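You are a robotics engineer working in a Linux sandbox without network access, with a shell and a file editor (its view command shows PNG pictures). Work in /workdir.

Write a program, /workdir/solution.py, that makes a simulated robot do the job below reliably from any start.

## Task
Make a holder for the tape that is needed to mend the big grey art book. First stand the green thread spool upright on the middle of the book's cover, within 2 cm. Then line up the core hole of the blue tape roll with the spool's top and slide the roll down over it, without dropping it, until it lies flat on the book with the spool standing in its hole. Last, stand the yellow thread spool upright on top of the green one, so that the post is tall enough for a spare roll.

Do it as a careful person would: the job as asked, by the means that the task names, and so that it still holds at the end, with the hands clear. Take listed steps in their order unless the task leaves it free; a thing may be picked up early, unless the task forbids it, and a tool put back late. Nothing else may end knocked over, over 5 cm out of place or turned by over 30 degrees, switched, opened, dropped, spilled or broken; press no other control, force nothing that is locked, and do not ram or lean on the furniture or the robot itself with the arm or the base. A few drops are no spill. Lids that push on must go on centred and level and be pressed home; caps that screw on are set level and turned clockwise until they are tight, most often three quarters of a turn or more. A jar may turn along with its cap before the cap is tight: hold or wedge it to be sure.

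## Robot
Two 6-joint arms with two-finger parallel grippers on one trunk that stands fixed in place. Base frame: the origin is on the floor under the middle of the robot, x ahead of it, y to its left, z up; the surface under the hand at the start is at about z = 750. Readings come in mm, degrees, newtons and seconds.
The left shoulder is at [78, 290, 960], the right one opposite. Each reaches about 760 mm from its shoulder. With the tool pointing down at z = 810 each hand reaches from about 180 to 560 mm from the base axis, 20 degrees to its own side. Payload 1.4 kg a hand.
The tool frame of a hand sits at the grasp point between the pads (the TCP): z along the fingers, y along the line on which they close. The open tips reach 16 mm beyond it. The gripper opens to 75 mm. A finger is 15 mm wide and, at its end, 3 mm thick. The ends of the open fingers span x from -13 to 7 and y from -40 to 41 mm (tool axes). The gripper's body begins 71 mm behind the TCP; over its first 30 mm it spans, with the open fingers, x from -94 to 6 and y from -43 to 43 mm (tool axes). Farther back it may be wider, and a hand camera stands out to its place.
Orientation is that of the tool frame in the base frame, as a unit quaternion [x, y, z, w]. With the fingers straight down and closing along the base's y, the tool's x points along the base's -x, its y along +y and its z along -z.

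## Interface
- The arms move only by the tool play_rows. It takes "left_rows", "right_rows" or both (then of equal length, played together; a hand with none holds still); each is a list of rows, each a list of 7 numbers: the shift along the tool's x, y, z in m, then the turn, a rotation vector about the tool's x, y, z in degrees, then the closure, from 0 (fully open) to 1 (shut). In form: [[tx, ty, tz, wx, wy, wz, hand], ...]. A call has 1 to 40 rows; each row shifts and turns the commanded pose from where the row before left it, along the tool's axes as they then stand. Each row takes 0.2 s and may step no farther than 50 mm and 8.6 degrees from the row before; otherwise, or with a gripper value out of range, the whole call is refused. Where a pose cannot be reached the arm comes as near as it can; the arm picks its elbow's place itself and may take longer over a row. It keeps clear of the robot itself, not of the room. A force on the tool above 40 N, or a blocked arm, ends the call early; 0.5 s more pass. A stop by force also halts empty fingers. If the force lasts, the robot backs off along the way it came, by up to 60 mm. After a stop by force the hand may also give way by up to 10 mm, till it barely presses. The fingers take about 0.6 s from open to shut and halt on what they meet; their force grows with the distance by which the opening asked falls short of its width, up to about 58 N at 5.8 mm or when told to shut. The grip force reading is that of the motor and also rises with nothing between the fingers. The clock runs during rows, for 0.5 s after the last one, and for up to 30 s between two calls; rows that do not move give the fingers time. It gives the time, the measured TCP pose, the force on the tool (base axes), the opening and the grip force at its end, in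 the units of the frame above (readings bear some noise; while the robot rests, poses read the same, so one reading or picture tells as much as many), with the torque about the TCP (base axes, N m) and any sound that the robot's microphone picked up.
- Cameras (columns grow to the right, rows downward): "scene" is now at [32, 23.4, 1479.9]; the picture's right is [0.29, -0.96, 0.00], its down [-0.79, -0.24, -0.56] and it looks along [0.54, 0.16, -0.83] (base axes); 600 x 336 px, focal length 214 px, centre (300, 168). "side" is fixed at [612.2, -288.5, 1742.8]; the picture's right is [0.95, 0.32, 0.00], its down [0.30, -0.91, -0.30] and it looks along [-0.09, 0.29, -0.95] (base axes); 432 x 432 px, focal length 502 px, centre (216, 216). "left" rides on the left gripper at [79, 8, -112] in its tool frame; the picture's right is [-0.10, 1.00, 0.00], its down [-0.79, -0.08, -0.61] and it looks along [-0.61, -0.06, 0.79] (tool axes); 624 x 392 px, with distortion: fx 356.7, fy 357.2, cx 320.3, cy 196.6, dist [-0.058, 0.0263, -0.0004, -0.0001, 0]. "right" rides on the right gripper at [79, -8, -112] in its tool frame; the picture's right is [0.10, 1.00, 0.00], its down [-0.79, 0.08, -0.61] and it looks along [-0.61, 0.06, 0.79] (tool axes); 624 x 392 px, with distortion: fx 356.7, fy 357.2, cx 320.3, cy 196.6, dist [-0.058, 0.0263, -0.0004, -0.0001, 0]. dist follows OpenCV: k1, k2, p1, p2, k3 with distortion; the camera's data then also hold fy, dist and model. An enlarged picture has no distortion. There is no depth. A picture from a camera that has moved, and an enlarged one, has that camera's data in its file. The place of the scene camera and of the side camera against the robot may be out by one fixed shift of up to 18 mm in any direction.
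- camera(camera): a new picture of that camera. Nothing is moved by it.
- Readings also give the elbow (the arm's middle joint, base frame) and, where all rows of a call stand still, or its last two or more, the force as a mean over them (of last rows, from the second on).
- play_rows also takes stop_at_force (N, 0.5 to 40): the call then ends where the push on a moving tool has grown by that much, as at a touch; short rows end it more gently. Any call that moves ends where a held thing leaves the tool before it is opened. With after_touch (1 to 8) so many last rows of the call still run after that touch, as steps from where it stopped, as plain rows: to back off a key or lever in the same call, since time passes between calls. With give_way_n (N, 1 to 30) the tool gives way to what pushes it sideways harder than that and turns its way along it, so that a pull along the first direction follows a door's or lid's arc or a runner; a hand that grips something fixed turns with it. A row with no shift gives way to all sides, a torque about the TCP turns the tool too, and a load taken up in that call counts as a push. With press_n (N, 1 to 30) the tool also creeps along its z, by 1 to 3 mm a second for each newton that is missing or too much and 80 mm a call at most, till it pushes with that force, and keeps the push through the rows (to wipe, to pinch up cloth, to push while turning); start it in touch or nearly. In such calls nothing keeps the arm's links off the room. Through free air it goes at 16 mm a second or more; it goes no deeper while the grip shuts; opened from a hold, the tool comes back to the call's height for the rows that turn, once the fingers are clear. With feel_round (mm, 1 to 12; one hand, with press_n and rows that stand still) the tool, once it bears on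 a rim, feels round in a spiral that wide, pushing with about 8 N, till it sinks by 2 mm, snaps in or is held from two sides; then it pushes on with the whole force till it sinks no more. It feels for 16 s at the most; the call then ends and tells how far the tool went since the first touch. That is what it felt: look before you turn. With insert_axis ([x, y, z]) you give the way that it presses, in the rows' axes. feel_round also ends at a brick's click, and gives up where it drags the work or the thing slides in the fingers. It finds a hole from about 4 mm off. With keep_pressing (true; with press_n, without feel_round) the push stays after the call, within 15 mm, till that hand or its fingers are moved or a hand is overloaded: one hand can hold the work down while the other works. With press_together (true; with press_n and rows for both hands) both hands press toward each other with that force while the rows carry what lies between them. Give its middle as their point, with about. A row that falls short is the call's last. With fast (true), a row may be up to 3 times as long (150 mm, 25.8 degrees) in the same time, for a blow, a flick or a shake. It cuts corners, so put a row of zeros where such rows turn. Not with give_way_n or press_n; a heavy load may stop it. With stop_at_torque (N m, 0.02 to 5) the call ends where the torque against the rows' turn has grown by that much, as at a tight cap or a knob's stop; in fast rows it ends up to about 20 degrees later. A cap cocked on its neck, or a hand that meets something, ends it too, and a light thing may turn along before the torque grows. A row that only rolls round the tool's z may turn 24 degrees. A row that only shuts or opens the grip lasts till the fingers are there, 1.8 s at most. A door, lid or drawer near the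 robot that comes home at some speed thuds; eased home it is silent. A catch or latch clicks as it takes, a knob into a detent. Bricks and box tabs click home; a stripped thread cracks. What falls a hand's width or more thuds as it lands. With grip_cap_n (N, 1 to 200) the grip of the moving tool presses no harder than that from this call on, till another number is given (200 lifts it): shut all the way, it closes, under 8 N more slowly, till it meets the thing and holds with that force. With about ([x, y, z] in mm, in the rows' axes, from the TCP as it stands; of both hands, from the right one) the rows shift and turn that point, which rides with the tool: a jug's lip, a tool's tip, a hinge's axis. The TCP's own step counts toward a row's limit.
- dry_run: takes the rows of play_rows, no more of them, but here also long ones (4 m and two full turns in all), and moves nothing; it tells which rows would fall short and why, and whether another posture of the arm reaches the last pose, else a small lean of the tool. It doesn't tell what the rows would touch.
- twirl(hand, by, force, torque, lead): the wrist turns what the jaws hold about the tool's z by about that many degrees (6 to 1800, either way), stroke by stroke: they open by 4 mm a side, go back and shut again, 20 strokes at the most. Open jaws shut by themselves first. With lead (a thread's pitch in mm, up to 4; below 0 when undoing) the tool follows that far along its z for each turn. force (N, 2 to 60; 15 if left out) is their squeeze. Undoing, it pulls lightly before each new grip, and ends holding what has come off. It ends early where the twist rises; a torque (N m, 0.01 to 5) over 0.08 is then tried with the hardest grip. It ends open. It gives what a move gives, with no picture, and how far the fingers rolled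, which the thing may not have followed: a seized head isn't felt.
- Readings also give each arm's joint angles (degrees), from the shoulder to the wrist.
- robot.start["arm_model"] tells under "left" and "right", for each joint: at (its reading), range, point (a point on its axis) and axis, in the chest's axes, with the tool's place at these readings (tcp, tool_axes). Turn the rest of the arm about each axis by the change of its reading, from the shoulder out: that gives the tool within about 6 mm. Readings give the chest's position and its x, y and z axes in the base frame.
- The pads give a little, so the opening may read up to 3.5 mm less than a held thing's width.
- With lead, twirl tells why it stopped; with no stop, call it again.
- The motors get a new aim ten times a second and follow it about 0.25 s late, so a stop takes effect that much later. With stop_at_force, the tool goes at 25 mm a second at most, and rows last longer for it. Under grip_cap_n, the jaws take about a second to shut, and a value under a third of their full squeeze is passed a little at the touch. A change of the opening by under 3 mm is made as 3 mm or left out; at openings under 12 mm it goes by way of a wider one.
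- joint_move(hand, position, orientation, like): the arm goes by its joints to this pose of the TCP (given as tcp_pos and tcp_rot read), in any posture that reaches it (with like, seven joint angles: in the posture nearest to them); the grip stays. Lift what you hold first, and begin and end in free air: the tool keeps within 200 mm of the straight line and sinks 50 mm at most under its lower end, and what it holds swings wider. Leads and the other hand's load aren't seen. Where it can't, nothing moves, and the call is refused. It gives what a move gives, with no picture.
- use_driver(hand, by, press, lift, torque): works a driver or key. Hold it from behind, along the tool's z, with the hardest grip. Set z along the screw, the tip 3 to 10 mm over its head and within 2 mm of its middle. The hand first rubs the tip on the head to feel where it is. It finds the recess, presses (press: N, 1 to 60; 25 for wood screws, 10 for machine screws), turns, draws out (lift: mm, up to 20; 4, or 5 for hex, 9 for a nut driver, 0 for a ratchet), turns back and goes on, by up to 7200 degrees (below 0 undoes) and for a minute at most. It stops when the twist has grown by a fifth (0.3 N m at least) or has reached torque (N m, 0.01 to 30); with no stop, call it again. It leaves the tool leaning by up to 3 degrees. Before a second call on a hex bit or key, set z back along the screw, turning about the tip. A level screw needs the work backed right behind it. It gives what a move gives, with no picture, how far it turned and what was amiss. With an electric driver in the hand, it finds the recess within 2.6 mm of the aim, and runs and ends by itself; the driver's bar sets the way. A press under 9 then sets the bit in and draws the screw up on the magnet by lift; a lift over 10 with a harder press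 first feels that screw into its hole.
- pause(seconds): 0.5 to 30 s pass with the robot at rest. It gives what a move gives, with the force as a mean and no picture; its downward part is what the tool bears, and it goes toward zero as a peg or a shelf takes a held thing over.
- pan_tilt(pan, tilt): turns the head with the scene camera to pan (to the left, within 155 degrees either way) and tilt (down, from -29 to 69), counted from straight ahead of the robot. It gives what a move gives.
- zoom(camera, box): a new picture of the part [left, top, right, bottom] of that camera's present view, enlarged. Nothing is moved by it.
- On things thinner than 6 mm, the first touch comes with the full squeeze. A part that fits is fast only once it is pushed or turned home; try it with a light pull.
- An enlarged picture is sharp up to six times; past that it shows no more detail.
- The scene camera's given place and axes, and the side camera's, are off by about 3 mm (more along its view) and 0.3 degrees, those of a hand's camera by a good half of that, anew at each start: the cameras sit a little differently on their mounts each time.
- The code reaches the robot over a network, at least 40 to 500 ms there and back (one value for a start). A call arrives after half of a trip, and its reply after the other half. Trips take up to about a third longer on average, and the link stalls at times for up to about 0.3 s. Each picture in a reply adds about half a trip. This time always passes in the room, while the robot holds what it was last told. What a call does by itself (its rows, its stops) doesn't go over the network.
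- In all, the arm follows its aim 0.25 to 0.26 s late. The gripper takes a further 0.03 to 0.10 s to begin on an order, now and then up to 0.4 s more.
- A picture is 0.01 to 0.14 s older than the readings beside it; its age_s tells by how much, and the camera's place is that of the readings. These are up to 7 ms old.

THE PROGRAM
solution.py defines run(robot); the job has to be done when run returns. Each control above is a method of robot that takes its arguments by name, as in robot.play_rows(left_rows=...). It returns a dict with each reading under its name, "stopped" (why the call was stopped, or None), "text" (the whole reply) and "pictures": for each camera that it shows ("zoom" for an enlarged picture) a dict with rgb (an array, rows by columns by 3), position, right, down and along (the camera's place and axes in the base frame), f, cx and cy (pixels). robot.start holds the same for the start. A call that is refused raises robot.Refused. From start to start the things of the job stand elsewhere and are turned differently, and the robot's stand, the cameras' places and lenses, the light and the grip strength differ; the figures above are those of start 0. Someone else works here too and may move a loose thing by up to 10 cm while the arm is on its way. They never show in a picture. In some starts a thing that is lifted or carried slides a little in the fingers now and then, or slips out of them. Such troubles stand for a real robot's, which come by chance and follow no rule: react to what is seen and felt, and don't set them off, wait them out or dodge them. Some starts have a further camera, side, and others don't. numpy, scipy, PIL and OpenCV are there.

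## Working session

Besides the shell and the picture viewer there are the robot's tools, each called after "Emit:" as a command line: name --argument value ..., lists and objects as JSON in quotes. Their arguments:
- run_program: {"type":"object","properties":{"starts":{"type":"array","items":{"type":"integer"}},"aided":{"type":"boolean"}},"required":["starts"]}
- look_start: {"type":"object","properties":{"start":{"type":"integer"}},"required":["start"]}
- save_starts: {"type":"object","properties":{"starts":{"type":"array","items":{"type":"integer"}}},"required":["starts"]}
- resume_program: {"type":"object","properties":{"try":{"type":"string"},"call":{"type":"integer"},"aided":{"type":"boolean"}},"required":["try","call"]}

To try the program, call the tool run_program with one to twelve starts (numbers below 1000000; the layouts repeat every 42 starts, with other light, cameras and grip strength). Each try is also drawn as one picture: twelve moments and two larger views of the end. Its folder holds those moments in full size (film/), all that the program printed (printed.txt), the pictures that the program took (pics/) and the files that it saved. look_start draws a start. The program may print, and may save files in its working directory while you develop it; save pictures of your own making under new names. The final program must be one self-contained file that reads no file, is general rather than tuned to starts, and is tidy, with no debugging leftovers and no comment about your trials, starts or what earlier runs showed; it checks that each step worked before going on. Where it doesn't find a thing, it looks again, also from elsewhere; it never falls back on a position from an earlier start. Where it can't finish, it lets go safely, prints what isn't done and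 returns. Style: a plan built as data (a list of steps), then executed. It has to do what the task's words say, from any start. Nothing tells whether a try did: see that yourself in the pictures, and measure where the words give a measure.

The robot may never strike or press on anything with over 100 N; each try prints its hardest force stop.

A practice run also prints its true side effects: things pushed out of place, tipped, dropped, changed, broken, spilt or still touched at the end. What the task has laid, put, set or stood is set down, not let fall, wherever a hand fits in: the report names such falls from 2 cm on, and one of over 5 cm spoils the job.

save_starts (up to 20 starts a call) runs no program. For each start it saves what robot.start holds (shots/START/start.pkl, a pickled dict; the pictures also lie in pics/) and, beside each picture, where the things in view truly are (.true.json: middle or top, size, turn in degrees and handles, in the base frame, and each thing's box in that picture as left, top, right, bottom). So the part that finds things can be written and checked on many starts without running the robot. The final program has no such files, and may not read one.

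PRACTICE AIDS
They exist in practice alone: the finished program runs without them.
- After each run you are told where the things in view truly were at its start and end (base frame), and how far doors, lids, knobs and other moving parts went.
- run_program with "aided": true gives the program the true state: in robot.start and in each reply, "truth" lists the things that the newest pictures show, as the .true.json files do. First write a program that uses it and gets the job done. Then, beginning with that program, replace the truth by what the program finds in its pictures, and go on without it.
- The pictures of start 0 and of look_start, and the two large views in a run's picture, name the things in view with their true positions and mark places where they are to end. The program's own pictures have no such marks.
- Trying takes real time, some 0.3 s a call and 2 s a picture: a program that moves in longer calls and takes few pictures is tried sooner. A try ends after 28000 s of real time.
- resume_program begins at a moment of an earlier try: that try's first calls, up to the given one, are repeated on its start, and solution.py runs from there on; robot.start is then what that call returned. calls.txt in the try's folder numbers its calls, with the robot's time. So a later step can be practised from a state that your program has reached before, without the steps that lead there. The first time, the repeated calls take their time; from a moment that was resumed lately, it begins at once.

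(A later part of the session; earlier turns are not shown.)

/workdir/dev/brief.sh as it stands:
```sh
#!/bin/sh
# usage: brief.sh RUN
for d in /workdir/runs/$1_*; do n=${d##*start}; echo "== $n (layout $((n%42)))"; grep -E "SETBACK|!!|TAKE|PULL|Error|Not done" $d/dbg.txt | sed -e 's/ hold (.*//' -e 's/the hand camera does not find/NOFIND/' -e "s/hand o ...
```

Emit:
run_program --starts '[193,195,196,197,199,200,201,202,206,208,209]'

```text
start 193: the program ran to its end; ended at 309 s after 231 calls; force stops 0; side effects: none; picture: runs/026_start193/film.png
truly, at the start (base frame, mm): thread spool middle [700.0, -134.0, 777.0], turned 140.0 degrees; art book middle [646.0, 131.0, 768.0], turned 177.0 degrees; masking tape middle [759.0, -251.0, 762.0], turned -155.0 degrees; thread spool middle [595.0, -207.0, 777.0], turned -11.0 degrees
truly, at the end (base frame, mm): thread spool middle [651.0, 128.0, 813.0], turned -175.0 degrees; art book middle [646.0, 131.0, 768.0], turned 177.0 degrees; masking tape middle [649.0, 120.0, 798.0], turned -129.0 degrees; thread spool middle [650.0, 127.0, 867.0], turned 2.0 degrees
truly, parts that move: table easel drawer slides from 0 (shut) to 150 (open) mm: 0 at the start, 0 to 0 on the way, 0 at the end; paint dryer power switch turns from 0 (shut) to 50 (open) degrees: -0 at the start, -0 to -0 on the way, -0 at the end
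The tape holder stands.

start 195: the program ran to its end; ended at 204 s after 131 calls; force stops 0; side effects: none; picture: runs/026_start195/film.png
truly, at the start (base frame, mm): thread spool middle [511.0, -95.0, 777.0], turned -76.0 degrees; art book middle [617.0, 168.0, 768.0], turned -80.0 degrees; masking tape middle [713.0, -147.0, 762.0], turned -109.0 degrees; thread spool middle [493.0, -166.0, 777.0], turned -21.0 degrees
truly, at the end (base frame, mm): thread spool middle [616.0, 159.0, 813.0], turned -35.0 degrees; art book middle [617.0, 168.0, 768.0], turned -80.0 degrees; masking tape middle [618.0, 150.0, 798.0], turned -75.0 degrees; thread spool middle [612.0, 159.0, 867.0], turned 8.0 degrees
truly, parts that move: table easel drawer slides from 0 (shut) to 150 (open) mm: 0 at the start, 0 to 0 on the way, 0 at the end
The tape holder stands.

start 196: the program ran to its end; ended at 202 s after 182 calls; force stops 0; side effects: none; picture: runs/026_start196/film.png
truly, at the start (base frame, mm): thread spool middle [517.0, -153.0, 777.0], turned 117.0 degrees; art book middle [639.0, 86.0, 768.0], turned 97.0 degrees; masking tape middle [730.0, -203.0, 762.0], turned -158.0 degrees; thread spool middle [595.0, -320.0, 777.0], turned -126.0 degrees
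truly, at the end (base frame, mm): thread spool middle [641.0, 76.0, 813.0], turned 135.0 degrees; art book middle [639.0, 86.0, 768.0], turned 97.0 degrees; masking tape middle [643.0, 83.0, 798.0], turned -116.0 degrees; thread spool middle [641.0, 76.0, 867.0], turned -42.0 degrees
truly, parts that move: table easel drawer slides from 0 (shut) to 150 (open) mm: 0 at the start, 0 to 0 on the way, 0 at the end; paint dryer power switch turns from 0 (shut) to 50 (open) degrees: -0 at the start, -0 to -0 on the way, -0 at the end
The tape holder stands.

start 197: the program ran to its end; ended at 164 s after 135 calls; force stops 0; side effects: none; picture: runs/026_start197/film.png
truly, at the start (base frame, mm): thread spool middle [505.0, 1.0, 777.0], turned -154.0 degrees; art book middle [565.0, 257.0, 768.0], turned 107.0 degrees; masking tape middle [643.0, -78.0, 762.0], turned -36.0 degrees; thread spool middle [464.0, -100.0, 777.0], turned 44.0 degrees
truly, at the end (base frame, mm): thread spool middle [572.0, 257.0, 813.0], turned -125.0 degrees; art book middle [565.0, 257.0, 768.0], turned 107.0 degrees; masking tape middle [573.0, 248.0, 798.0], turned -11.0 degrees; thread spool middle [568.0, 257.0, 867.0], turned 81.0 degrees
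truly, parts that move: table easel drawer slides from 0 (shut) to 150 (open) mm: 0 at the start, 0 to 0 on the way, 0 at the end
The tape holder stands.

start 199: the program ran to its end; ended at 252 s after 203 calls; force stops 0; side effects: none; picture: runs/026_start199/film.png
truly, at the start (base frame, mm): thread spool middle [538.0, -68.0, 777.0], turned -135.0 degrees; art book middle [592.0, 183.0, 768.0], turned -81.0 degrees; masking tape middle [754.0, -100.0, 762.0], turned 105.0 degrees; thread spool middle [644.0, -196.0, 777.0], turned 127.0 degrees
truly, at the end (base frame, mm): thread spool middle [592.0, 180.0, 813.0], turned -123.0 degrees; art book middle [592.0, 183.0, 768.0], turned -81.0 degrees; masking tape middle [595.0, 190.0, 798.0], turned 150.0 degrees; thread spool middle [590.0, 180.0, 867.0], turned -172.0 degrees
truly, parts that move: table easel drawer slides from 0 (shut) to 150 (open) mm: 0 at the start, 0 to 0 on the way, 0 at the end; paint dryer power switch turns from 0 (shut) to 50 (open) degrees: -0 at the start, -0 to -0 on the way, -0 at the end
The tape holder stands.

start 200: the program ran to its end; ended at 178 s after 126 calls; force stops 0; side effects: none; picture: runs/026_start200/film.png
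truly, at the start (base frame, mm): thread spool middle [517.0, -128.0, 777.0], turned 14.0 degrees; art book middle [622.0, 64.0, 768.0], turned 92.0 degrees; masking tape middle [756.0, -259.0, 762.0], turned 135.0 degrees; thread spool middle [466.0, -191.0, 777.0], turned 162.0 degrees
truly, at the end (base frame, mm): thread spool middle [624.0, 61.0, 813.0], turned 45.0 degrees; art book middle [622.0, 64.0, 768.0], turned 92.0 degrees; masking tape middle [626.0, 52.0, 798.0], turned 135.0 degrees; thread spool middle [623.0, 59.0, 867.0], turned -172.0 degrees
truly, parts that move: table easel drawer slides from 0 (shut) to 150 (open) mm: 0 at the start, 0 to 0 on the way, 0 at the end
The tape holder stands.

start 201: the program ran to its end; ended at 165 s after 125 calls; force stops 0; side effects: none; picture: runs/026_start201/film.png
truly, at the start (base frame, mm): thread spool middle [494.0, 22.0, 777.0], turned -171.0 degrees; art book middle [539.0, 301.0, 768.0], turned 99.0 degrees; masking tape middle [719.0, 56.0, 762.0], turned -125.0 degrees; thread spool middle [579.0, -76.0, 777.0], turned 18.0 degrees
truly, at the end (base frame, mm): thread spool middle [545.0, 293.0, 813.0], turned -146.0 degrees; art book middle [539.0, 301.0, 768.0], turned 99.0 degrees; masking tape middle [544.0, 285.0, 798.0], turned -111.0 degrees; thread spool middle [544.0, 292.0, 867.0], turned 48.0 degrees
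truly, parts that move: table easel drawer slides from 0 (shut) to 150 (open) mm: 0 at the start, 0 to 0 on the way, 0 at the end
The tape holder stands.

start 202: the program ran to its end; ended at 307 s after 209 calls; force stops 0; side effects: none; picture: runs/026_start202/film.png
truly, at the start (base frame, mm): thread spool middle [567.0, -188.0, 777.0], turned -100.0 degrees; art book middle [631.0, 67.0, 768.0], turned 94.0 degrees; masking tape middle [756.0, -171.0, 762.0], turned 3.0 degrees; thread spool middle [637.0, -302.0, 777.0], turned 160.0 degrees
truly, at the end (base frame, mm): thread spool middle [634.0, 66.0, 813.0], turned -81.0 degrees; art book middle [631.0, 67.0, 768.0], turned 94.0 degrees; masking tape middle [632.0, 58.0, 798.0], turned 30.0 degrees; thread spool middle [630.0, 68.0, 867.0], turned -171.0 degrees
truly, parts that move: table easel drawer slides from 0 (shut) to 150 (open) mm: 0 at the start, 0 to 0 on the way, 0 at the end
The tape holder stands.

start 206: the program ran to its end; ended at 183 s after 160 calls; force stops 0; side effects: none; picture: runs/026_start206/film.png
truly, at the start (base frame, mm): thread spool middle [472.0, -70.0, 777.0], turned -44.0 degrees; art book middle [516.0, 292.0, 768.0], turned -91.0 degrees; masking tape middle [657.0, -48.0, 762.0], turned -13.0 degrees; thread spool middle [552.0, -141.0, 777.0], turned -67.0 degrees
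truly, at the end (base frame, mm): thread spool middle [517.0, 291.0, 813.0], turned -5.0 degrees; art book middle [516.0, 292.0, 768.0], turned -91.0 degrees; masking tape middle [521.0, 300.0, 798.0], turned 64.0 degrees; thread spool middle [517.0, 292.0, 867.0], turned -24.0 degrees
truly, parts that move: table easel drawer slides from 0 (shut) to 150 (open) mm: 0 at the start, 0 to 0 on the way, 0 at the end; paint dryer power switch turns from 0 (shut) to 50 (open) degrees: -0 at the start, -0 to -0 on the way, -0 at the end
The tape holder stands.

start 208: the program ran to its end; ended at 171 s after 120 calls; force stops 0; side effects: none; picture: runs/026_start208/film.png
truly, at the start (base frame, mm): thread spool middle [460.0, 128.0, 777.0], turned -177.0 degrees; art book middle [642.0, 296.0, 768.0], turned 89.0 degrees; masking tape middle [649.0, -7.0, 762.0], turned 18.0 degrees; thread spool middle [482.0, -97.0, 777.0], turned 17.0 degrees
truly, at the end (base frame, mm): thread spool middle [648.0, 297.0, 813.0], turned 162.0 degrees; art book middle [642.0, 296.0, 768.0], turned 89.0 degrees; masking tape middle [650.0, 306.0, 798.0], turned 50.0 degrees; thread spool middle [647.0, 297.0, 867.0], turned 65.0 degrees
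truly, parts that move: table easel drawer slides from 0 (shut) to 150 (open) mm: 0 at the start, 0 to 0 on the way, 0 at the end; paint dryer power switch turns from 0 (shut) to 50 (open) degrees: -0 at the start, -0 to -0 on the way, -0 at the end
The tape holder stands.

start 209: the program ran to its end; ended at 445 s after 368 calls; force stops 0; side effects: none; picture: runs/026_start209/film.png
truly, at the start (base frame, mm): thread spool middle [516.0, -123.0, 777.0], turned 148.0 degrees; art book middle [643.0, 97.0, 768.0], turned -177.0 degrees; masking tape middle [646.0, -268.0, 762.0], turned -38.0 degrees; thread spool middle [451.0, -229.0, 777.0], turned 118.0 degrees
truly, at the end (base frame, mm): thread spool middle [645.0, 100.0, 813.0], turned -158.0 degrees; art book middle [643.0, 97.0, 768.0], turned -177.0 degrees; masking tape middle [649.0, 108.0, 798.0], turned 42.0 degrees; thread spool middle [642.0, 101.0, 867.0], turned 154.0 degrees
truly, parts that move: table easel drawer slides from 0 (shut) to 150 (open) mm: 0 at the start, 0 to 0 on the way, 0 at the end; paint dryer power switch turns from 0 (shut) to 50 (open) degrees: -0 at the start, -0 to -0 on the way, -0 at the end
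The tape holder stands.
```

```bash
cd /workdir; sh dev/brief.sh 026; ls runs/026_*/h*.pkl | wc -l
```

```text
== 193 (layout 25)
#9 TAKE green right cost 7.6 pitch 53 yaw -3 d478
#38 TAKE green left cost 0.6 pitch 50 yaw -3 d316
#45 SETBACK NOFIND the green spool where it was
#52 TAKE green left cost 0.7 pitch 50 yaw 15 d323
#84 PULL tape right cost 15.2 pitch 50 yaw 8 d495
#101 TAKE tape right cost 6.8 pitch 46 yaw -8 d452
#131 TAKE tape left cost 2.0 pitch 46 yaw -1 d431
#164 TAKE yellow right cost 5.2 pitch 41 yaw 2 d402
#195 TAKE yellow left cost 1.3 pitch 50 yaw 21 d361
== 195 (layout 27)
#9 TAKE green left cost 0.2 pitch 46 yaw -9 d439
#38 TAKE tape right cost 9.3 pitch 48 yaw 12 d492
#67 TAKE tape left cost 1.3 pitch 41 yaw -3 d399
#99 TAKE yellow left cost 1.0 pitch 49 yaw -3 d462
== 196 (layout 28)
#9 TAKE green left cost 1.7 pitch 54 yaw 4 d458
#40 TAKE tape right cost 12.4 pitch 51 yaw 17 d495
#68 TAKE tape left cost 2.1 pitch 45 yaw 20 d357
#102 TAKE yellow right cost 5.1 pitch 41 yaw 2 d394
#109 SETBACK NOFIND the yellow spool where it was
#116 TAKE yellow right cost 6.3 pitch 49 yaw -3 d467
#152 TAKE yellow left cost 1.1 pitch 53 yaw -0 d290
== 197 (layout 29)
#9 TAKE green left cost 0.0 pitch 42 yaw 3 d393
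#39 TAKE tape right cost 6.6 pitch 48 yaw 25 d454
#68 TAKE tape left cost 1.3 pitch 41 yaw -0 d362
#101 TAKE yellow left cost 0.0 pitch 41 yaw 4 d432
== 199 (layout 31)
#10 TAKE green left cost 0.6 pitch 50 yaw 8 d450
#15 SETBACK the green spool has been moved
#23 TAKE green left cost 1.6 pitch 50 yaw 23 d470
#54 PULL tape right cost 18.5 pitch 59 yaw -47 d492
#74 TAKE tape right cost 5.8 pitch 46 yaw 8 d437
#104 TAKE tape left cost 1.2 pitch 42 yaw -3 d412
#138 TAKE yellow right cost 4.2 pitch 42 yaw 1 d443
#167 TAKE yellow left cost 0.0 pitch 42 yaw -8 d377
== 200 (layout 32)
#9 TAKE green left cost 1.8 pitch 45 yaw -7 d464
#39 PULL tape right cost 14.4 pitch 50 yaw -4 d490
#56 TAKE tape right cost 5.8 pitch 51 yaw 1 d441
#93 TAKE yellow left cost 1.6 pitch 53 yaw 0 d462
== 201 (layout 33)
#9 TAKE green left cost 0.0 pitch 42 yaw 3 d382
#41 PULL tape left cost 10.5 pitch 54 yaw 11 d488
#58 TAKE tape left cost 1.9 pitch 45 yaw -4 d452
#91 TAKE yellow left cost 1.1 pitch 50 yaw 6 d465
== 202 (layout 34)
#9 TAKE green right cost 4.9 pitch 41 yaw -3 d375
#39 TAKE green left cost 0.6 pitch 49 yaw 20 d316
#68 PULL tape right cost 17.2 pitch 54 yaw -1 d495
#85 TAKE tape right cost 7.6 pitch 48 yaw 15 d445
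#114 TAKE tape left cost 2.3 pitch 48 yaw -7 d449
#147 TAKE yellow right cost 5.5 pitch 41 yaw 0 d438
#178 TAKE yellow left cost 1.2 pitch 53 yaw 20 d312
== 206 (layout 38)
#9 TAKE green left cost 0.0 pitch 41 yaw 3 d411
#39 TAKE green left cost 0.0 pitch 42 yaw 4 d294
#67 TAKE tape right cost 6.5 pitch 48 yaw 3 d470
#94 TAKE tape left cost 1.2 pitch 41 yaw -5 d312
#127 TAKE yellow left cost 2.4 pitch 53 yaw 3 d476
== 208 (layout 40)
#9 TAKE green left cost 0.5 pitch 42 yaw 42 d316
#40 TAKE tape left cost 5.2 pitch 48 yaw 13 d493
#72 TAKE yellow left cost 0.4 pitch 45 yaw 3 d424
== 209 (layout 41)
#9 TAKE green left cost 0.6 pitch 50 yaw 2 d451
#39 TAKE green left cost 0.1 pitch 46 yaw -3 d433
#46 SETBACK NOFIND the green spool where it was
#53 TAKE green left cost 0.8 pitch 50 yaw 4 d400
#85 TAKE green left cost 0.5 pitch 46 yaw -11 d453
#116 TAKE tape right cost 5.8 pitch 45 yaw 1 d436
#145 TAKE tape left cost 1.5 pitch 41 yaw 0 d387
#180 TAKE yellow left cost 2.0 pitch 54 yaw 3 d466
#219 TAKE yellow left cost 0.4 pitch 49 yaw -4 d442
#247 TAKE tape left cost 2.6 pitch 46 yaw 0 d439
#276 TAKE green left cost 0.8 pitch 50 yaw 16 d438
#304 TAKE tape left cost 1.7 pitch 41 yaw 12 d403
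#337 TAKE yellow left cost 0.6 pitch 49 yaw -0 d283
173
```

```bash
cd /workdir; for d in runs/026_*; do echo "== $d"; grep -E "held|TAKE|LETGO|below" $d/dbg.txt | cut -c1-110; done | head -400
```

```text
== runs/026_start193
#9 TAKE green right cost 7.6 pitch 53 yaw -3 d478 hold (4.0 0.0 -2.0)
  #21 held green s0.90 rel (-5.6 2.3 -1.1) tilt (1.5 1.1) 
  #25 held green s0.83 rel (-4.5 3.0 -1.4) tilt (-2.4 -0.2) 
#30 LETGO
#38 TAKE green left cost 0.6 pitch 50 yaw -3 d316 hold (4.1 0.0 -1.7)
#52 TAKE green left cost 0.7 pitch 50 yaw 15 d323 hold (4.1 0.0 -1.7)
  #64 held green s0.88 rel (-8.9 -0.7 -3.8) tilt (3.2 -1.0) 
  #68 held green s0.95 rel (-8.0 1.1 -3.9) tilt (-0.8 -0.3) 
#76 LETGO
#101 TAKE tape right cost 6.8 pitch 46 yaw -8 d452 hold (8.5 48.0 2.8)
  #113 held tape s0.78 rel (13.2 46.9 -10.9) tilt (2.0 0.1) 
  #118 held tape s0.78 rel (10.6 47.9 -10.9) tilt (1.0 0.6) 
#123 LETGO
#131 TAKE tape left cost 2.0 pitch 46 yaw -1 d431 hold (8.5 48.0 2.8)
  #143 held tape s0.90 rel (2.4 47.2 -6.6) tilt (1.5 -0.9) 
  #147 held tape s0.89 rel (16.5 43.4 -7.5) tilt (1.1 0.1) 
  #149 held tape s0.90 rel (8.2 45.5 -7.6) tilt (0.5 0.4) 
  #149 below s0.48 moved (-0.6 -1.8 -0.0) MISS (-9.5 -4.4 19.9)
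#156 LETGO
#164 TAKE yellow right cost 5.2 pitch 41 yaw 2 d402 hold (4.3 0.0 -1.1)
  #178 held yellow s0.95 rel (-8.1 2.3 -2.1) tilt (0.5 0.3) 
  #181 held yellow s0.88 rel (-8.0 3.3 -1.8) tilt (-0.3 0.0) 
#187 LETGO
#195 TAKE yellow left cost 1.3 pitch 50 yaw 21 d361 hold (4.1 0.0 -1.7)
  #208 held yellow s0.90 rel (-8.2 -1.8 -1.3) tilt (0.9 0.5) 
  #211 held yellow s0.82 rel (-7.8 2.4 -1.8) tilt (-0.1 -0.7) 
  #213 held yellow s0.78 rel (-7.8 1.9 -1.1) tilt (-1.1 0.2) 
  #213 below s0.45 moved (-0.9 -4.1 2.7) MISS (3.8 6.7 20.3)
  #216 held yellow s0.80 rel (-7.5 1.7 -0.4) tilt (0.2 0.2) 
  #216 below s0.83 moved (-0.1 0.1 0.2) MISS (-4.6 1.8 6.1)
  #218 held yellow s0.78 rel (-7.6 1.6 -1.0) tilt (0.2 0.1) 
  #218 below s0.81 moved (0.3 -0.3 0.1) MISS (-1.6 0.2 4.0)
  #223 held yellow s0.80 rel (-7.9 1.8 -1.3) tilt (-1.4 0.3) 
  #223 below s0.81 moved (-1.1 0.4 -0.4) MISS (3.5 -1.4 0.4)
#223 LETGO
== runs/026_start195
#9 TAKE green left cost 0.2 pitch 46 yaw -9 d439 hold (4.2 0.0 -1.4)
  #21 held green s0.95 rel (-3.5 1.3 0.7) tilt (0.1 -0.0) 
  #25 held green s0.83 rel (-4.9 -0.3 0.5) tilt (-0.4 0.2) 
#30 LETGO
#38 TAKE tape right cost 9.3 pitch 48 yaw 12 d492 hold (8.6 -48.0 2.4)
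  #50 held tape s0.70 rel (11.5 -43.8 -11.0) tilt (2.9 -0.1) 
  #55 held tape s0.77 rel (-3.0 -44.8 -11.3) tilt (1.0 -0.1) 
#59 LETGO
#67 TAKE tape left cost 1.3 pitch 41 yaw -3 d399 hold (8.3 48.0 3.4)
  #79 held tape s0.88 rel (4.6 46.7 -7.0) tilt (2.1 -0.2) 
  #82 held tape s0.88 rel (10.4 45.6 -6.9) tilt (1.7 0.1) 
  #84 held tape s0.88 rel (2.4 47.0 -7.0) tilt (0.7 0.4) 
  #84 below s0.43 moved (2.1 1.6 -0.0) MISS (-9.3 -7.3 17.7)
#91 LETGO
#99 TAKE yellow left cost 1.0 pitch 49 yaw -3 d462 hold (4.1 0.0 -1.7)
  #111 held yellow s0.77 rel (-6.6 0.4 -1.9) tilt (-0.5 0.0) 
  #114 held yellow s0.70 rel (-6.8 1.6 -1.6) tilt (1.5 0.9) 
  #116 held yellow s0.68 rel (-6.9 0.6 -1.6) tilt (-0.3 -1.0) 
  #116 below s0.50 moved (0.6 -0.2 1.5) MISS (0.9 1.6 18.6)
  #118 held yellow s0.75 rel (-6.7 0.9 -1.7) tilt (0.2 -1.0) 
  #118 below s0.62 moved (0.5 0.2 -0.1) MISS (-0.2 0.7 12.2)
  #120 held yellow s0.65 rel (-6.9 0.8 -2.6) tilt (-0.1 -1.1) 
  #120 below s0.83 moved (-1.0 -0.1 0.4) MISS (-1.5 -0.7 5.0)
  #123 held yellow s0.73 rel (-7.1 0.9 -1.3) tilt (-0.3 -0.8) 
  #123 below s0.90 moved (0.1 0.1 -0.1) MISS (-1.3 -1.0 -0.0)
#123 LETGO
== runs/026_start196
#9 TAKE green left cost 1.7 pitch 54 yaw 4 d458 hold (4.0 0.0 -2.0)
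  #21 held green s0.83 rel (-6.2 -1.7 -1.1) tilt (2.2 0.3) 
  #24 held green s0.83 rel (-6.2 0.4 -0.8) tilt (1.5 -0.1) 
#32 LETGO
#40 TAKE tape right cost 12.4 pitch 51 yaw 17 d495 hold (8.7 -48.0 1.9)
  #52 held tape s0.88 rel (16.1 -43.1 -8.8) tilt (2.9 0.3) 
  #56 held tape s0.50 rel (2.7 -46.9 -9.5) tilt (1.3 -0.5) 
#60 LETGO
#68 TAKE tape left cost 2.1 pitch 45 yaw 20 d357 hold (8.5 -48.0 2.8)
  #80 held tape s0.74 rel (22.9 -40.7 -8.0) tilt (1.2 0.4) 
  #84 held tape s0.76 rel (25.4 -38.4 -7.7) tilt (-0.0 -0.3) 
  #86 held tape s0.67 rel (16.1 -43.0 -7.7) tilt (0.5 -0.2) 
  #86 below s0.90 moved (2.0 1.9 0.1) MISS (-17.3 6.6 17.9)
#94 LETGO
#102 TAKE yellow right cost 5.1 pitch 41 yaw 2 d394 hold (4.3 0.0 -1.1)
#116 TAKE yellow right cost 6.3 pitch 49 yaw -3 d467 hold (4.1 0.0 -1.7)
  #130 held yellow s0.90 rel (-8.2 1.8 -2.1) tilt (2.1 -0.7) 
  #134 held yellow s0.52 rel (-9.8 -0.2 -3.0) tilt (2.7 0.2) 
#139 LETGO
#152 TAKE yellow left cost 1.1 pitch 53 yaw -0 d290 hold (4.0 0.0 -2.0)
  #164 held yellow s0.72 rel (-4.8 -1.0 -1.5) tilt (9.6 -0.7) 
  #167 held yellow s0.62 rel (-5.5 0.8 -0.0) tilt (-6.2 0.2) 
  #169 held yellow s0.65 rel (-6.0 -0.8 0.1) tilt (0.5 -0.2) 
  #169 below s0.67 moved (4.4 -1.4 2.6) MISS (-7.7 1.9 13.4)
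  #171 held yellow s0.62 rel (-6.4 -0.8 -0.8) tilt (2.6 -0.2) 
  #171 below s0.76 moved (-2.9 -0.1 1.5) MISS (0.4 0.8 4.6)
  #174 held yellow s0.65 rel (-5.9 -0.4 -0.4) tilt (1.8 -0.1) 
  #174 below s0.81 moved (1.1 0.1 -0.3) MISS (0.3 0.6 -0.2)
#174 LETGO
== runs/026_start197
#9 TAKE green left cost 0.0 pitch 42 yaw 3 d393 hold (4.3 0.0 -1.1)
  #21 held green s0.98 rel (-9.7 -0.3 -5.4) tilt (1.5 -1.4) 
  #24 held green s0.95 rel (-10.0 2.3 -4.3) tilt (-2.0 0.2) 
#31 LETGO
#39 TAKE tape right cost 6.6 pitch 48 yaw 25 d454 hold (8.6 -48.0 2.4)
  #51 held tape s0.79 rel (24.1 -39.9 -9.7) tilt (1.2 -0.2) 
  #56 held tape s0.78 rel (1.5 -46.4 -9.2) tilt (1.2 -0.3) 
#60 LETGO
#68 TAKE tape left cost 1.3 pitch 41 yaw -0 d362 hold (8.3 48.0 3.4)
  #80 held tape s0.89 rel (4.9 46.3 -5.1) tilt (1.0 -0.7) 
  #83 held tape s0.82 rel (10.8 45.2 -5.5) tilt (1.0 0.3) 
  #85 held tape s0.83 rel (1.5 46.5 -5.6) tilt (0.7 0.5) 
  #85 below s0.50 moved (-0.9 -1.9 -0.1) MISS (-10.2 -3.0 18.6)
#93 LETGO
#101 TAKE yellow left cost 0.0 pitch 41 yaw 4 d432 hold (4.3 0.0 -1.1)
  #114 held yellow s0.82 rel (-4.2 -0.6 -0.6) tilt (-0.5 0.2) 
  #117 held yellow s0.77 rel (-4.8 0.6 -0.4) tilt (0.8 0.2) 
  #119 held yellow s0.73 rel (-5.7 0.2 -0.6) tilt (0.7 -0.2) 
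  #119 below s0.62 moved (-5.4 -3.4 2.7) MISS (7.5 6.6 16.2)
  #122 held yellow s0.75 rel (-5.4 0.3 -0.4) tilt (-0.3 0.0) 
  #122 below s0.98 moved (-0.2 -0.1 0.2) MISS (-0.2 1.9 8.9)
  #124 held yellow s0.73 rel (-4.5 0.2 -1.1) tilt (2.4 0.3) 
  #124 below s1.00 moved (-0.0 0.2 0.4) MISS (0.0 0.0 5.7)
  #127 held yellow s0.77 rel (-5.1 0.3 -0.4) tilt (-0.2 0.2) 
  #127 below s1.00 moved (-0.2 -0.2 -0.2) MISS (0.3 -0.0 0.5)
#127 LETGO
== runs/026_start199
#10 TAKE green left cost 0.6 pitch 50 yaw 8 d450 hold (4.1 0.0 -1.7)
#23 TAKE green left cost 1.6 pitch 50 yaw 23 d470 hold (4.1 0.0 -1.7)
  #36 held green s0.93 rel (-7.8 -1.6 -4.8) tilt (2.9 0.2) 
  #39 held green s0.98 rel (-7.6 1.3 -5.3) tilt (1.2 0.0) 
#45 LETGO
#74 TAKE tape right cost 5.8 pitch 46 yaw 8 d437 hold (8.5 -48.0 2.8)
  #86 held tape s0.88 rel (6.8 -44.1 -8.9) tilt (1.7 -0.3) 
  #90 held tape s0.89 rel (-2.6 -44.4 -9.1) tilt (0.7 -0.4) 
#95 LETGO
#104 TAKE tape left cost 1.2 pitch 42 yaw -3 d412 hold (8.3 -48.0 3.4)
  #116 held tape s0.87 rel (0.8 -43.5 -6.8) tilt (1.9 0.7) 
  #119 held tape s0.87 rel (10.7 -42.2 -7.6) tilt (1.4 -0.3) 
  #121 held tape s0.88 rel (1.8 -43.7 -7.1) tilt (0.5 -0.1) 
  #121 below s0.69 moved (-4.5 4.9 -0.5) MISS (-8.2 5.5 19.9)
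#129 LETGO
#138 TAKE yellow right cost 4.2 pitch 42 yaw 1 d443 hold (4.3 0.0 -1.1)
  #150 held yellow s0.92 rel (-6.1 1.0 -0.7) tilt (0.4 -0.1) 
  #153 held yellow s0.75 rel (-5.1 2.3 -1.3) tilt (3.2 -0.3) 
#158 LETGO
#167 TAKE yellow left cost 0.0 pitch 42 yaw -8 d377 hold (4.3 0.0 -1.1)
  #181 held yellow s1.00 rel (-8.2 3.6 -1.4) tilt (0.3 0.2) 
  #184 held yellow s0.98 rel (-7.5 2.8 -1.0) tilt (1.1 -0.1) 
  #186 held yellow s0.88 rel (-7.6 1.2 -1.7) tilt (1.9 0.4) 
  #186 below s0.60 moved (-1.7 -3.2 1.8) MISS (1.5 7.0 16.6)
  #188 held yellow s0.82 rel (-7.7 1.6 -1.9) tilt (1.9 0.3) 
  #188 below s0.74 moved (-0.1 -0.0 0.4) MISS (0.8 -0.1 11.4)
  #190 held yellow s0.78 rel (-8.0 1.4 -1.8) tilt (2.1 0.4) 
  #190 below s0.98 moved (0.6 -0.1 -0.3) MISS (-3.1 -0.5 4.6)
  #194 held yellow s0.97 rel (-6.8 1.6 -2.2) tilt (1.6 0.5) 
  #194 below s1.00 moved (-0.3 0.1 0.1) MISS (0.7 -0.7 -0.8)
#194 LETGO
== runs/026_start200
#9 TAKE green left cost 1.8 pitch 45 yaw -7 d464 hold (4.2 0.0 -1.4)
  #21 held green s0.92 rel (-4.4 -0.9 -1.6) tilt (0.9 -0.3) 
  #25 held green s0.88 rel (-5.6 -2.4 -1.0) tilt (0.4 -0.3) 
#31 LETGO
#56 TAKE tape right cost 5.8 pitch 51 yaw 1 d441 hold (8.7 48.0 1.9)
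  #71 held tape s0.63 rel (3.8 47.0 -9.7) tilt (1.3 0.3) 
  #76 held tape s0.66 rel (28.8 37.0 -9.9) tilt (1.1 0.0) 
  #78 held tape s0.59 rel (21.0 41.3 -9.8) tilt (0.8 -0.0) 
  #78 below s0.98 moved (0.5 -3.9 -0.2) MISS (-14.9 -1.0 19.0)
#85 LETGO
#93 TAKE yellow left cost 1.6 pitch 53 yaw 0 d462 hold (4.0 0.0 -2.0)
  #106 held yellow s0.92 rel (-8.7 -3.9 -4.3) tilt (2.8 -0.4) 
  #109 held yellow s0.85 rel (-9.2 -1.1 -4.8) tilt (1.3 -0.5) 
  #111 held yellow s0.82 rel (-8.6 -2.4 -4.7) tilt (-0.7 -0.0) 
  #111 below s0.48 moved (0.4 -1.5 2.2) MISS (-2.0 5.2 16.8)
  #113 held yellow s0.73 rel (-8.7 -2.6 -4.3) tilt (-0.1 0.2) 
  #113 below s0.74 moved (0.0 -0.1 0.6) MISS (-3.3 -0.3 6.1)
  #118 held yellow s0.72 rel (-10.1 -2.9 -4.8) tilt (0.2 0.5) 
  #118 below s0.76 moved (-0.8 -0.1 0.3) MISS (0.7 -1.6 -0.1)
#118 LETGO
== runs/026_start201
#9 TAKE green left cost 0.0 pitch 42 yaw 3 d382 hold (4.3 0.0 -1.1)
  #23 held green s0.98 rel (-8.6 0.2 -2.7) tilt (1.3 0.3) 
  #27 held green s0.95 rel (-8.8 0.3 -2.6) tilt (-1.3 -0.1) 
#33 LETGO
#58 TAKE tape left cost 1.9 pitch 45 yaw -4 d452 hold (8.5 48.0 2.8)
  #70 held tape s0.80 rel (8.5 47.1 -6.8) tilt (1.1 -0.9) 
  #74 held tape s0.75 rel (15.0 43.7 -7.6) tilt (1.0 0.3) 
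  #76 held tape s0.71 rel (5.7 46.0 -7.8) tilt (0.8 0.7) 
  #76 below s0.48 moved (-1.4 -4.6 -0.0) MISS (-12.0 -0.9 15.3)
#83 LETGO
#91 TAKE yellow left cost 1.1 pitch 50 yaw 6 d465 hold (4.1 0.0 -1.7)
  #105 held yellow s0.83 rel (-7.2 0.7 -4.3) tilt (0.9 -0.1) 
  #108 held yellow s0.85 rel (-6.0 1.4 -4.6) tilt (0.6 0.2) 
  #110 held yellow s0.82 rel (-6.0 1.0 -4.3) tilt (-1.2 -0.7) 
  #110 below s0.57 moved (-0.6 -4.0 0.0) MISS (-2.4 7.2 16.9)
  #112 held yellow s0.78 rel (-6.1 0.7 -4.6) tilt (-1.4 -0.7) 
  #112 below s0.69 moved (0.6 -0.4 -0.7) MISS (-1.0 0.2 9.7)
  #114 held yellow s0.82 rel (-5.6 0.3 -4.6) tilt (-0.3 0.0) 
  #114 below s0.74 moved (-1.0 0.0 0.7) MISS (0.5 -1.1 5.7)
  #117 held yellow s0.82 rel (-5.6 0.7 -4.5) tilt (-0.6 -0.1) 
  #117 below s0.83 moved (-0.2 0.2 0.3) MISS (1.8 -1.1 0.4)
#117 LETGO
== runs/026_start202
#9 TAKE green right cost 4.9 pitch 41 yaw -3 d375 hold (4.3 0.0 -1.1)
  #22 held green s0.95 rel (-6.1 1.2 -2.3) tilt (1.2 0.2) 
  #26 held green s0.95 rel (-5.6 1.2 -2.9) tilt (0.1 -0.0) 
#31 LETGO
#39 TAKE green left cost 0.6 pitch 49 yaw 20 d316 hold (4.1 0.0 -1.7)
  #51 held green s0.80 rel (-4.9 -3.7 -5.2) tilt (2.1 0.6) 
  #55 held green s0.90 rel (-5.7 -2.2 -5.2) tilt (-0.5 -0.2) 
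#60 LETGO
#85 TAKE tape right cost 7.6 pitch 48 yaw 15 d445 hold (8.6 -48.0 2.4)
  #98 held tape s0.74 rel (16.7 -41.7 -10.8) tilt (2.6 -0.2) 
  #101 held tape s0.74 rel (3.3 -44.6 -10.5) tilt (2.0 -0.3) 
#106 LETGO
#114 TAKE tape left cost 2.3 pitch 48 yaw -7 d449 hold (8.6 48.0 2.4)
  #126 held tape s0.68 rel (6.7 44.7 -10.1) tilt (2.2 -0.8) 
  #130 held tape s0.61 rel (8.4 43.3 -11.5) tilt (1.9 0.3) 
  #132 held tape s0.62 rel (0.2 44.6 -11.4) tilt (1.0 0.2) 
  #132 below s0.36 moved (-0.6 -1.5 -0.0) MISS (-10.0 -6.4 17.3)
#139 LETGO
#147 TAKE yellow right cost 5.5 pitch 41 yaw 0 d438 hold (4.3 0.0 -1.1)
  #161 held yellow s0.98 rel (-8.3 1.6 -4.5) tilt (1.0 0.0) 
  #165 held yellow s0.98 rel (-8.9 1.8 -5.0) tilt (-0.3 -0.2) 
#170 LETGO
#178 TAKE yellow left cost 1.2 pitch 53 yaw 20 d312 hold (4.0 0.0 -2.0)
  #190 held yellow s0.53 rel (-4.1 -3.6 -1.4) tilt (1.5 -0.3) 
  #193 held yellow s0.70 rel (-5.1 -1.6 -1.3) tilt (-2.1 -0.3) 
  #195 held yellow s0.67 rel (-4.4 -1.7 -0.6) tilt (-1.1 0.3) 
  #195 below s0.64 moved (0.4 -4.8 1.9) MISS (-0.3 8.0 14.0)
  #197 held yellow s0.63 rel (-4.4 -1.8 -0.9) tilt (-0.6 0.4) 
  #197 below s0.71 moved (-0.6 -0.2 0.0) MISS (0.3 0.6 9.2)
  #199 held yellow s0.65 rel (-4.9 -1.7 -1.1) tilt (-0.4 0.4) 
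  #199 below s0.74 moved (0.0 0.0 0.0) MISS (-0.0 0.2 8.3)
  #201 held yellow s0.67 rel (-4.9 -1.8 -0.7) tilt (0.2 0.6) 
  #201 below s0.93 moved (-0.4 -0.1 0.5) MISS (-2.9 -0.3 1.4)
#201 LETGO
== runs/026_start206
#9 TAKE green left cost 0.0 pitch 41 yaw 3 d411 hold (4.3 0.0 -1.1)
  #21 held green s0.97 rel (-3.9 -1.3 2.2) tilt (1.3 0.1) 
  #24 held green s0.85 rel (-5.0 -2.5 2.2) tilt (-0.0 0.0) 
#31 LETGO
#39 TAKE green left cost 0.0 pitch 42 yaw 4 d294 hold (4.3 0.0 -1.1)
  #51 held green s0.95 rel (-5.1 -3.1 -3.0) tilt (0.3 -0.7) 
  #54 held green s0.92 rel (-5.3 -2.7 -2.9) tilt (-0.6 -0.0) 
#59 LETGO
#67 TAKE tape right cost 6.5 pitch 48 yaw 3 d470 hold (8.6 -48.0 2.4)
  #79 held tape s0.62 rel (7.4 -43.0 -11.6) tilt (3.1 0.5) 
  #82 held tape s0.64 rel (5.4 -44.3 -12.0) tilt (2.4 -0.1) 
#86 LETGO
#94 TAKE tape left cost 1.2 pitch 41 yaw -5 d312 hold (8.3 -48.0 3.4)
  #106 held tape s0.87 rel (-3.0 -47.0 -6.6) tilt (2.4 0.1) 
  #109 held tape s0.84 rel (10.1 -47.0 -7.3) tilt (1.0 -0.1) 
  #111 held tape s0.82 rel (-3.2 -48.0 -7.2) tilt (0.7 -0.4) 
  #111 below s0.64 moved (-3.3 6.5 -0.3) MISS (-7.9 3.9 19.0)
#119 LETGO
#127 TAKE yellow left cost 2.4 pitch 53 yaw 3 d476 hold (4.0 0.0 -2.0)
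  #141 held yellow s0.70 rel (-4.4 -1.1 -2.5) tilt (2.8 -0.7) 
  #144 held yellow s0.60 rel (-5.1 -1.4 -3.0) tilt (0.7 -0.5) 
  #146 held yellow s0.70 rel (-4.4 -2.2 -3.2) tilt (-1.2 0.6) 
  #146 below s0.57 moved (0.5 -3.3 -0.9) MISS (-8.6 3.0 18.4)
  #148 held yellow s0.60 rel (-4.8 -2.2 -2.7) tilt (0.9 0.3) 
  #148 below s0.74 moved (-0.6 -0.2 0.7) MISS (-3.2 1.1 4.1)
  #152 held yellow s0.53 rel (-5.4 -2.3 -3.3) tilt (1.6 0.2) 
  #152 below s0.81 moved (-0.3 0.2 -0.4) MISS (-0.1 0.6 1.0)
#152 LETGO
== runs/026_start208
#9 TAKE green left cost 0.5 pitch 42 yaw 42 d316 hold (4.3 0.0 -1.1)
  #21 held green s0.85 rel (-4.7 -5.5 -1.2) tilt (-0.4 -1.1) 
  #25 held green s0.82 rel (-7.9 -0.6 -1.1) tilt (-1.0 -0.0) 
#32 LETGO
#40 TAKE tape left cost 5.2 pitch 48 yaw 13 d493 hold (8.6 -48.0 2.4)
  #52 held tape s0.61 rel (15.9 -43.5 -12.2) tilt (3.3 -0.3) 
  #55 held tape s0.54 rel (17.0 -42.7 -11.2) tilt (1.7 -0.3) 
  #57 held tape s0.52 rel (8.1 -45.2 -10.6) tilt (1.2 -0.1) 
  #57 below s0.83 moved (2.4 -3.1 0.7) MISS (-17.0 11.4 19.2)
#64 LETGO
#72 TAKE yellow left cost 0.4 pitch 45 yaw 3 d424 hold (4.2 0.0 -1.4)
  #85 held yellow s0.82 rel (-9.0 -0.9 -0.9) tilt (-3.6 -1.2) 
  #88 held yellow s0.82 rel (-10.4 0.2 -0.8) tilt (-0.4 -0.2) 
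  #90 held yellow s0.82 rel (-9.2 -1.2 -0.2) tilt (-0.4 0.9) 
  #90 below s0.60 moved (-2.6 -1.4 3.8) MISS (3.5 0.2 14.2)
  #93 held yellow s0.82 rel (-9.2 -1.1 -0.5) tilt (0.3 0.8) 
  #93 below s0.86 moved (0.9 0.3 -0.7) MISS (-2.9 -0.0 8.2)
  #95 held yellow s0.80 rel (-9.8 -0.5 -0.2) tilt (0.3 0.3) 
  #95 below s0.90 moved (0.4 0.1 -0.2) MISS (-2.7 0.3 5.2)
  #99 held yellow s0.73 rel (-9.7 -0.8 -5.1) tilt (23.3 -0.1) 
  #99 below s0.88 moved (-0.7 0.0 0.4) MISS (-8.4 0.4 -0.6)
  #101 held yellow s0.73 rel (-9.2 -0.9 -5.2) tilt (24.1 0.5) 
  #101 below s0.81 moved (-0.4 -0.2 1.2) MISS (-12.2 0.1 5.7)
  #103 held yellow s0.77 rel (-9.6 -1.0 -0.3) tilt (-0.6 0.8) 
  #103 below s0.55 moved (0.2 -0.2 -1.1) MISS (11.1 0.0 11.5)
  #106 held yellow s0.85 rel (-9.4 -0.9 -0.3) tilt (0.7 0.6) 
  #106 below s0.90 moved (0.7 0.7 -0.2) MISS (-3.3 -0.2 5.4)
  #112 held yellow s0.67 rel (-10.8 -0.7 -0.8) tilt (0.8 0.4) 
  #112 below s0.93 moved (-0.1 0.1 -0.2) MISS (0.5 -0.0 0.1)
#112 LETGO
== runs/026_start209
#9 TAKE green left cost 0.6 pitch 50 yaw 2 d451 hold (4.1 0.0 -1.7)
  #21 held green s0.85 rel (-9.8 -0.0 -3.9) tilt (0.3 -0.4) 
  #24 held green s0.95 rel (-10.0 2.2 -4.0) tilt (-0.3 -0.3) 
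#30 LETGO
#39 TAKE green left cost 0.1 pitch 46 yaw -3 d433 hold (4.2 0.0 -1.4)
#53 TAKE green left cost 0.8 pitch 50 yaw 4 d400 hold (4.1 0.0 -1.7)
  #67 held green s0.77 rel (-6.8 0.0 -2.0) tilt (-0.2 -0.5) 
  #70 held green s0.88 rel (-6.1 1.9 -1.1) tilt (-0.4 -0.0) 
#76 LETGO
#85 TAKE green left cost 0.5 pitch 46 yaw -11 d453 hold (4.2 0.0 -1.4)
  #97 held green s0.90 rel (-9.8 2.4 -1.9) tilt (0.3 -1.2) 
  #100 held green s0.90 rel (-10.5 -2.0 -1.1) tilt (0.5 -0.2) 
#107 LETGO
#116 TAKE tape right cost 5.8 pitch 45 yaw 1 d436 hold (8.5 48.0 2.8)
  #128 held tape s0.80 rel (1.7 44.3 -8.2) tilt (2.2 -0.1) 
  #133 held tape s0.82 rel (3.3 43.9 -8.4) tilt (1.1 0.2) 
#137 LETGO
#145 TAKE tape left cost 1.5 pitch 41 yaw 0 d387 hold (8.3 -48.0 3.4)
  #158 held tape s0.84 rel (2.9 -46.2 -8.7) tilt (2.0 -0.0) 
  #161 held tape s0.82 rel (21.0 -39.5 -9.8) tilt (2.4 -0.5) 
  #163 held tape s0.81 rel (11.7 -43.1 -8.0) tilt (0.7 0.0) 
  #163 below s0.64 moved (-2.7 3.4 0.2) MISS (-6.2 5.5 18.8)
#171 LETGO
#180 TAKE yellow left cost 2.0 pitch 54 yaw 3 d466 hold (4.0 0.0 -2.0)
  #193 held yellow s0.77 rel (-7.3 -1.1 -1.9) tilt (1.5 0.7) 
  #196 held yellow s0.58 rel (-7.6 0.9 -1.9) tilt (0.7 -0.6) 
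  #198 held yellow s0.57 rel (-7.4 0.4 -2.5) tilt (-0.7 0.1) 
  #198 below s0.52 moved (0.1 -1.0 -0.0) MISS (-0.2 3.7 19.0)
  #200 held yellow s0.53 rel (-7.4 0.3 -2.3) tilt (-1.2 0.1) 
  #200 below s0.62 moved (-0.0 -0.1 0.7) MISS (2.3 -0.0 12.6)
  #202 held yellow s0.63 rel (-10.0 -0.1 -6.2) tilt (18.4 2.5) 
  #202 below s0.93 moved (-1.1 -0.0 0.8) MISS (-12.8 -1.4 -1.6)
  #204 held yellow s0.58 rel (-8.9 -0.6 -2.5) tilt (3.3 0.7) 
  #204 below s0.90 moved (0.5 0.4 0.9) MISS (-11.1 -0.3 5.1)
  #206 held yellow s0.65 rel (-10.3 -0.5 -5.4) tilt (19.3 0.7) 
  #206 below s0.74 moved (-0.3 0.1 -1.0) MISS (-8.2 -1.2 3.2)
  #208 held yellow s0.55 rel (-9.0 -1.4 -4.1) tilt (12.2 1.3) 
  #208 below s0.60 moved (0.5 0.9 -0.3) MISS (4.8 -1.7 5.3)
  #211 held yellow s0.57 rel (-8.8 -0.3 -3.2) tilt (9.2 1.7) 
  #211 below s0.83 moved (-0.2 2.0 0.1) MISS (-0.4 -1.4 0.2)
#211 LETGO
#219 TAKE yellow left cost 0.4 pitch 49 yaw -4 d442 hold (4.1 0.0 -1.7)
  #230 held yellow s0.65 rel (-5.5 0.8 -6.9) tilt (2.8 -1.1) 
  #234 held yellow s0.65 rel (-4.0 -0.8 -6.8) tilt (-0.9 0.4) 
#239 LETGO
#247 TAKE tape left cost 2.6 pitch 46 yaw 0 d439 hold (8.5 -48.0 2.8)
  #259 held tape s0.66 rel (0.6 -44.9 -8.6) tilt (2.2 0.3) 
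  #264 held tape s0.74 rel (10.6 -44.6 -8.7) tilt (0.7 0.1) 
#268 LETGO
#276 TAKE green left cost 0.8 pitch 50 yaw 16 d438 hold (4.1 0.0 -1.7)
  #288 held green s0.85 rel (-6.4 -0.9 -3.8) tilt (2.0 -0.3) 
  #291 held green s0.88 rel (-5.9 -1.3 -4.0) tilt (-0.4 0.2) 
#296 LETGO
#304 TAKE tape left cost 1.7 pitch 41 yaw 12 d403 hold (8.3 -48.0 3.4)
  #316 held tape s0.86 rel (10.3 -43.7 -8.4) tilt (2.1 0.4) 
  #319 held tape s0.80 rel (19.2 -39.0 -9.1) tilt (2.6 -0.3) 
  #321 held tape s0.81 rel (10.3 -42.6 -7.9) tilt (0.6 -0.2) 
  #321 below s0.62 moved (1.8 0.0 0.1) MISS (-11.1 6.7 20.8)
#329 LETGO
#337 TAKE yellow left cost 0.6 pitch 49 yaw -0 d283 hold (4.1 0.0 -1.7)
  #349 held yellow s0.63 rel (-8.8 -0.4 1.2) tilt (-7.8 0.2) 
  #352 held yellow s0.65 rel (-5.4 1.0 0.2) tilt (6.2 -0.0) 
  #354 held yellow s0.72 rel (-5.8 0.8 -0.5) tilt (-0.0 -1.2) 
  #354 below s0.60 moved (-1.7 -2.1 4.0) MISS (2.0 4.5 17.7)
  #356 held yellow s0.70 rel (-5.7 0.5 -0.0) tilt (0.2 -1.2) 
  #356 below s0.90 moved (0.3 -0.4 0.5) MISS (-1.4 0.8 5.7)
  #360 held yellow s0.65 rel (-5.9 0.7 -0.2) tilt (-0.3 -1.2) 
  #360 below s0.98 moved (-0.7 0.4 -0.1) MISS (0.7 0.4 0.7)
#360 LETGO
```

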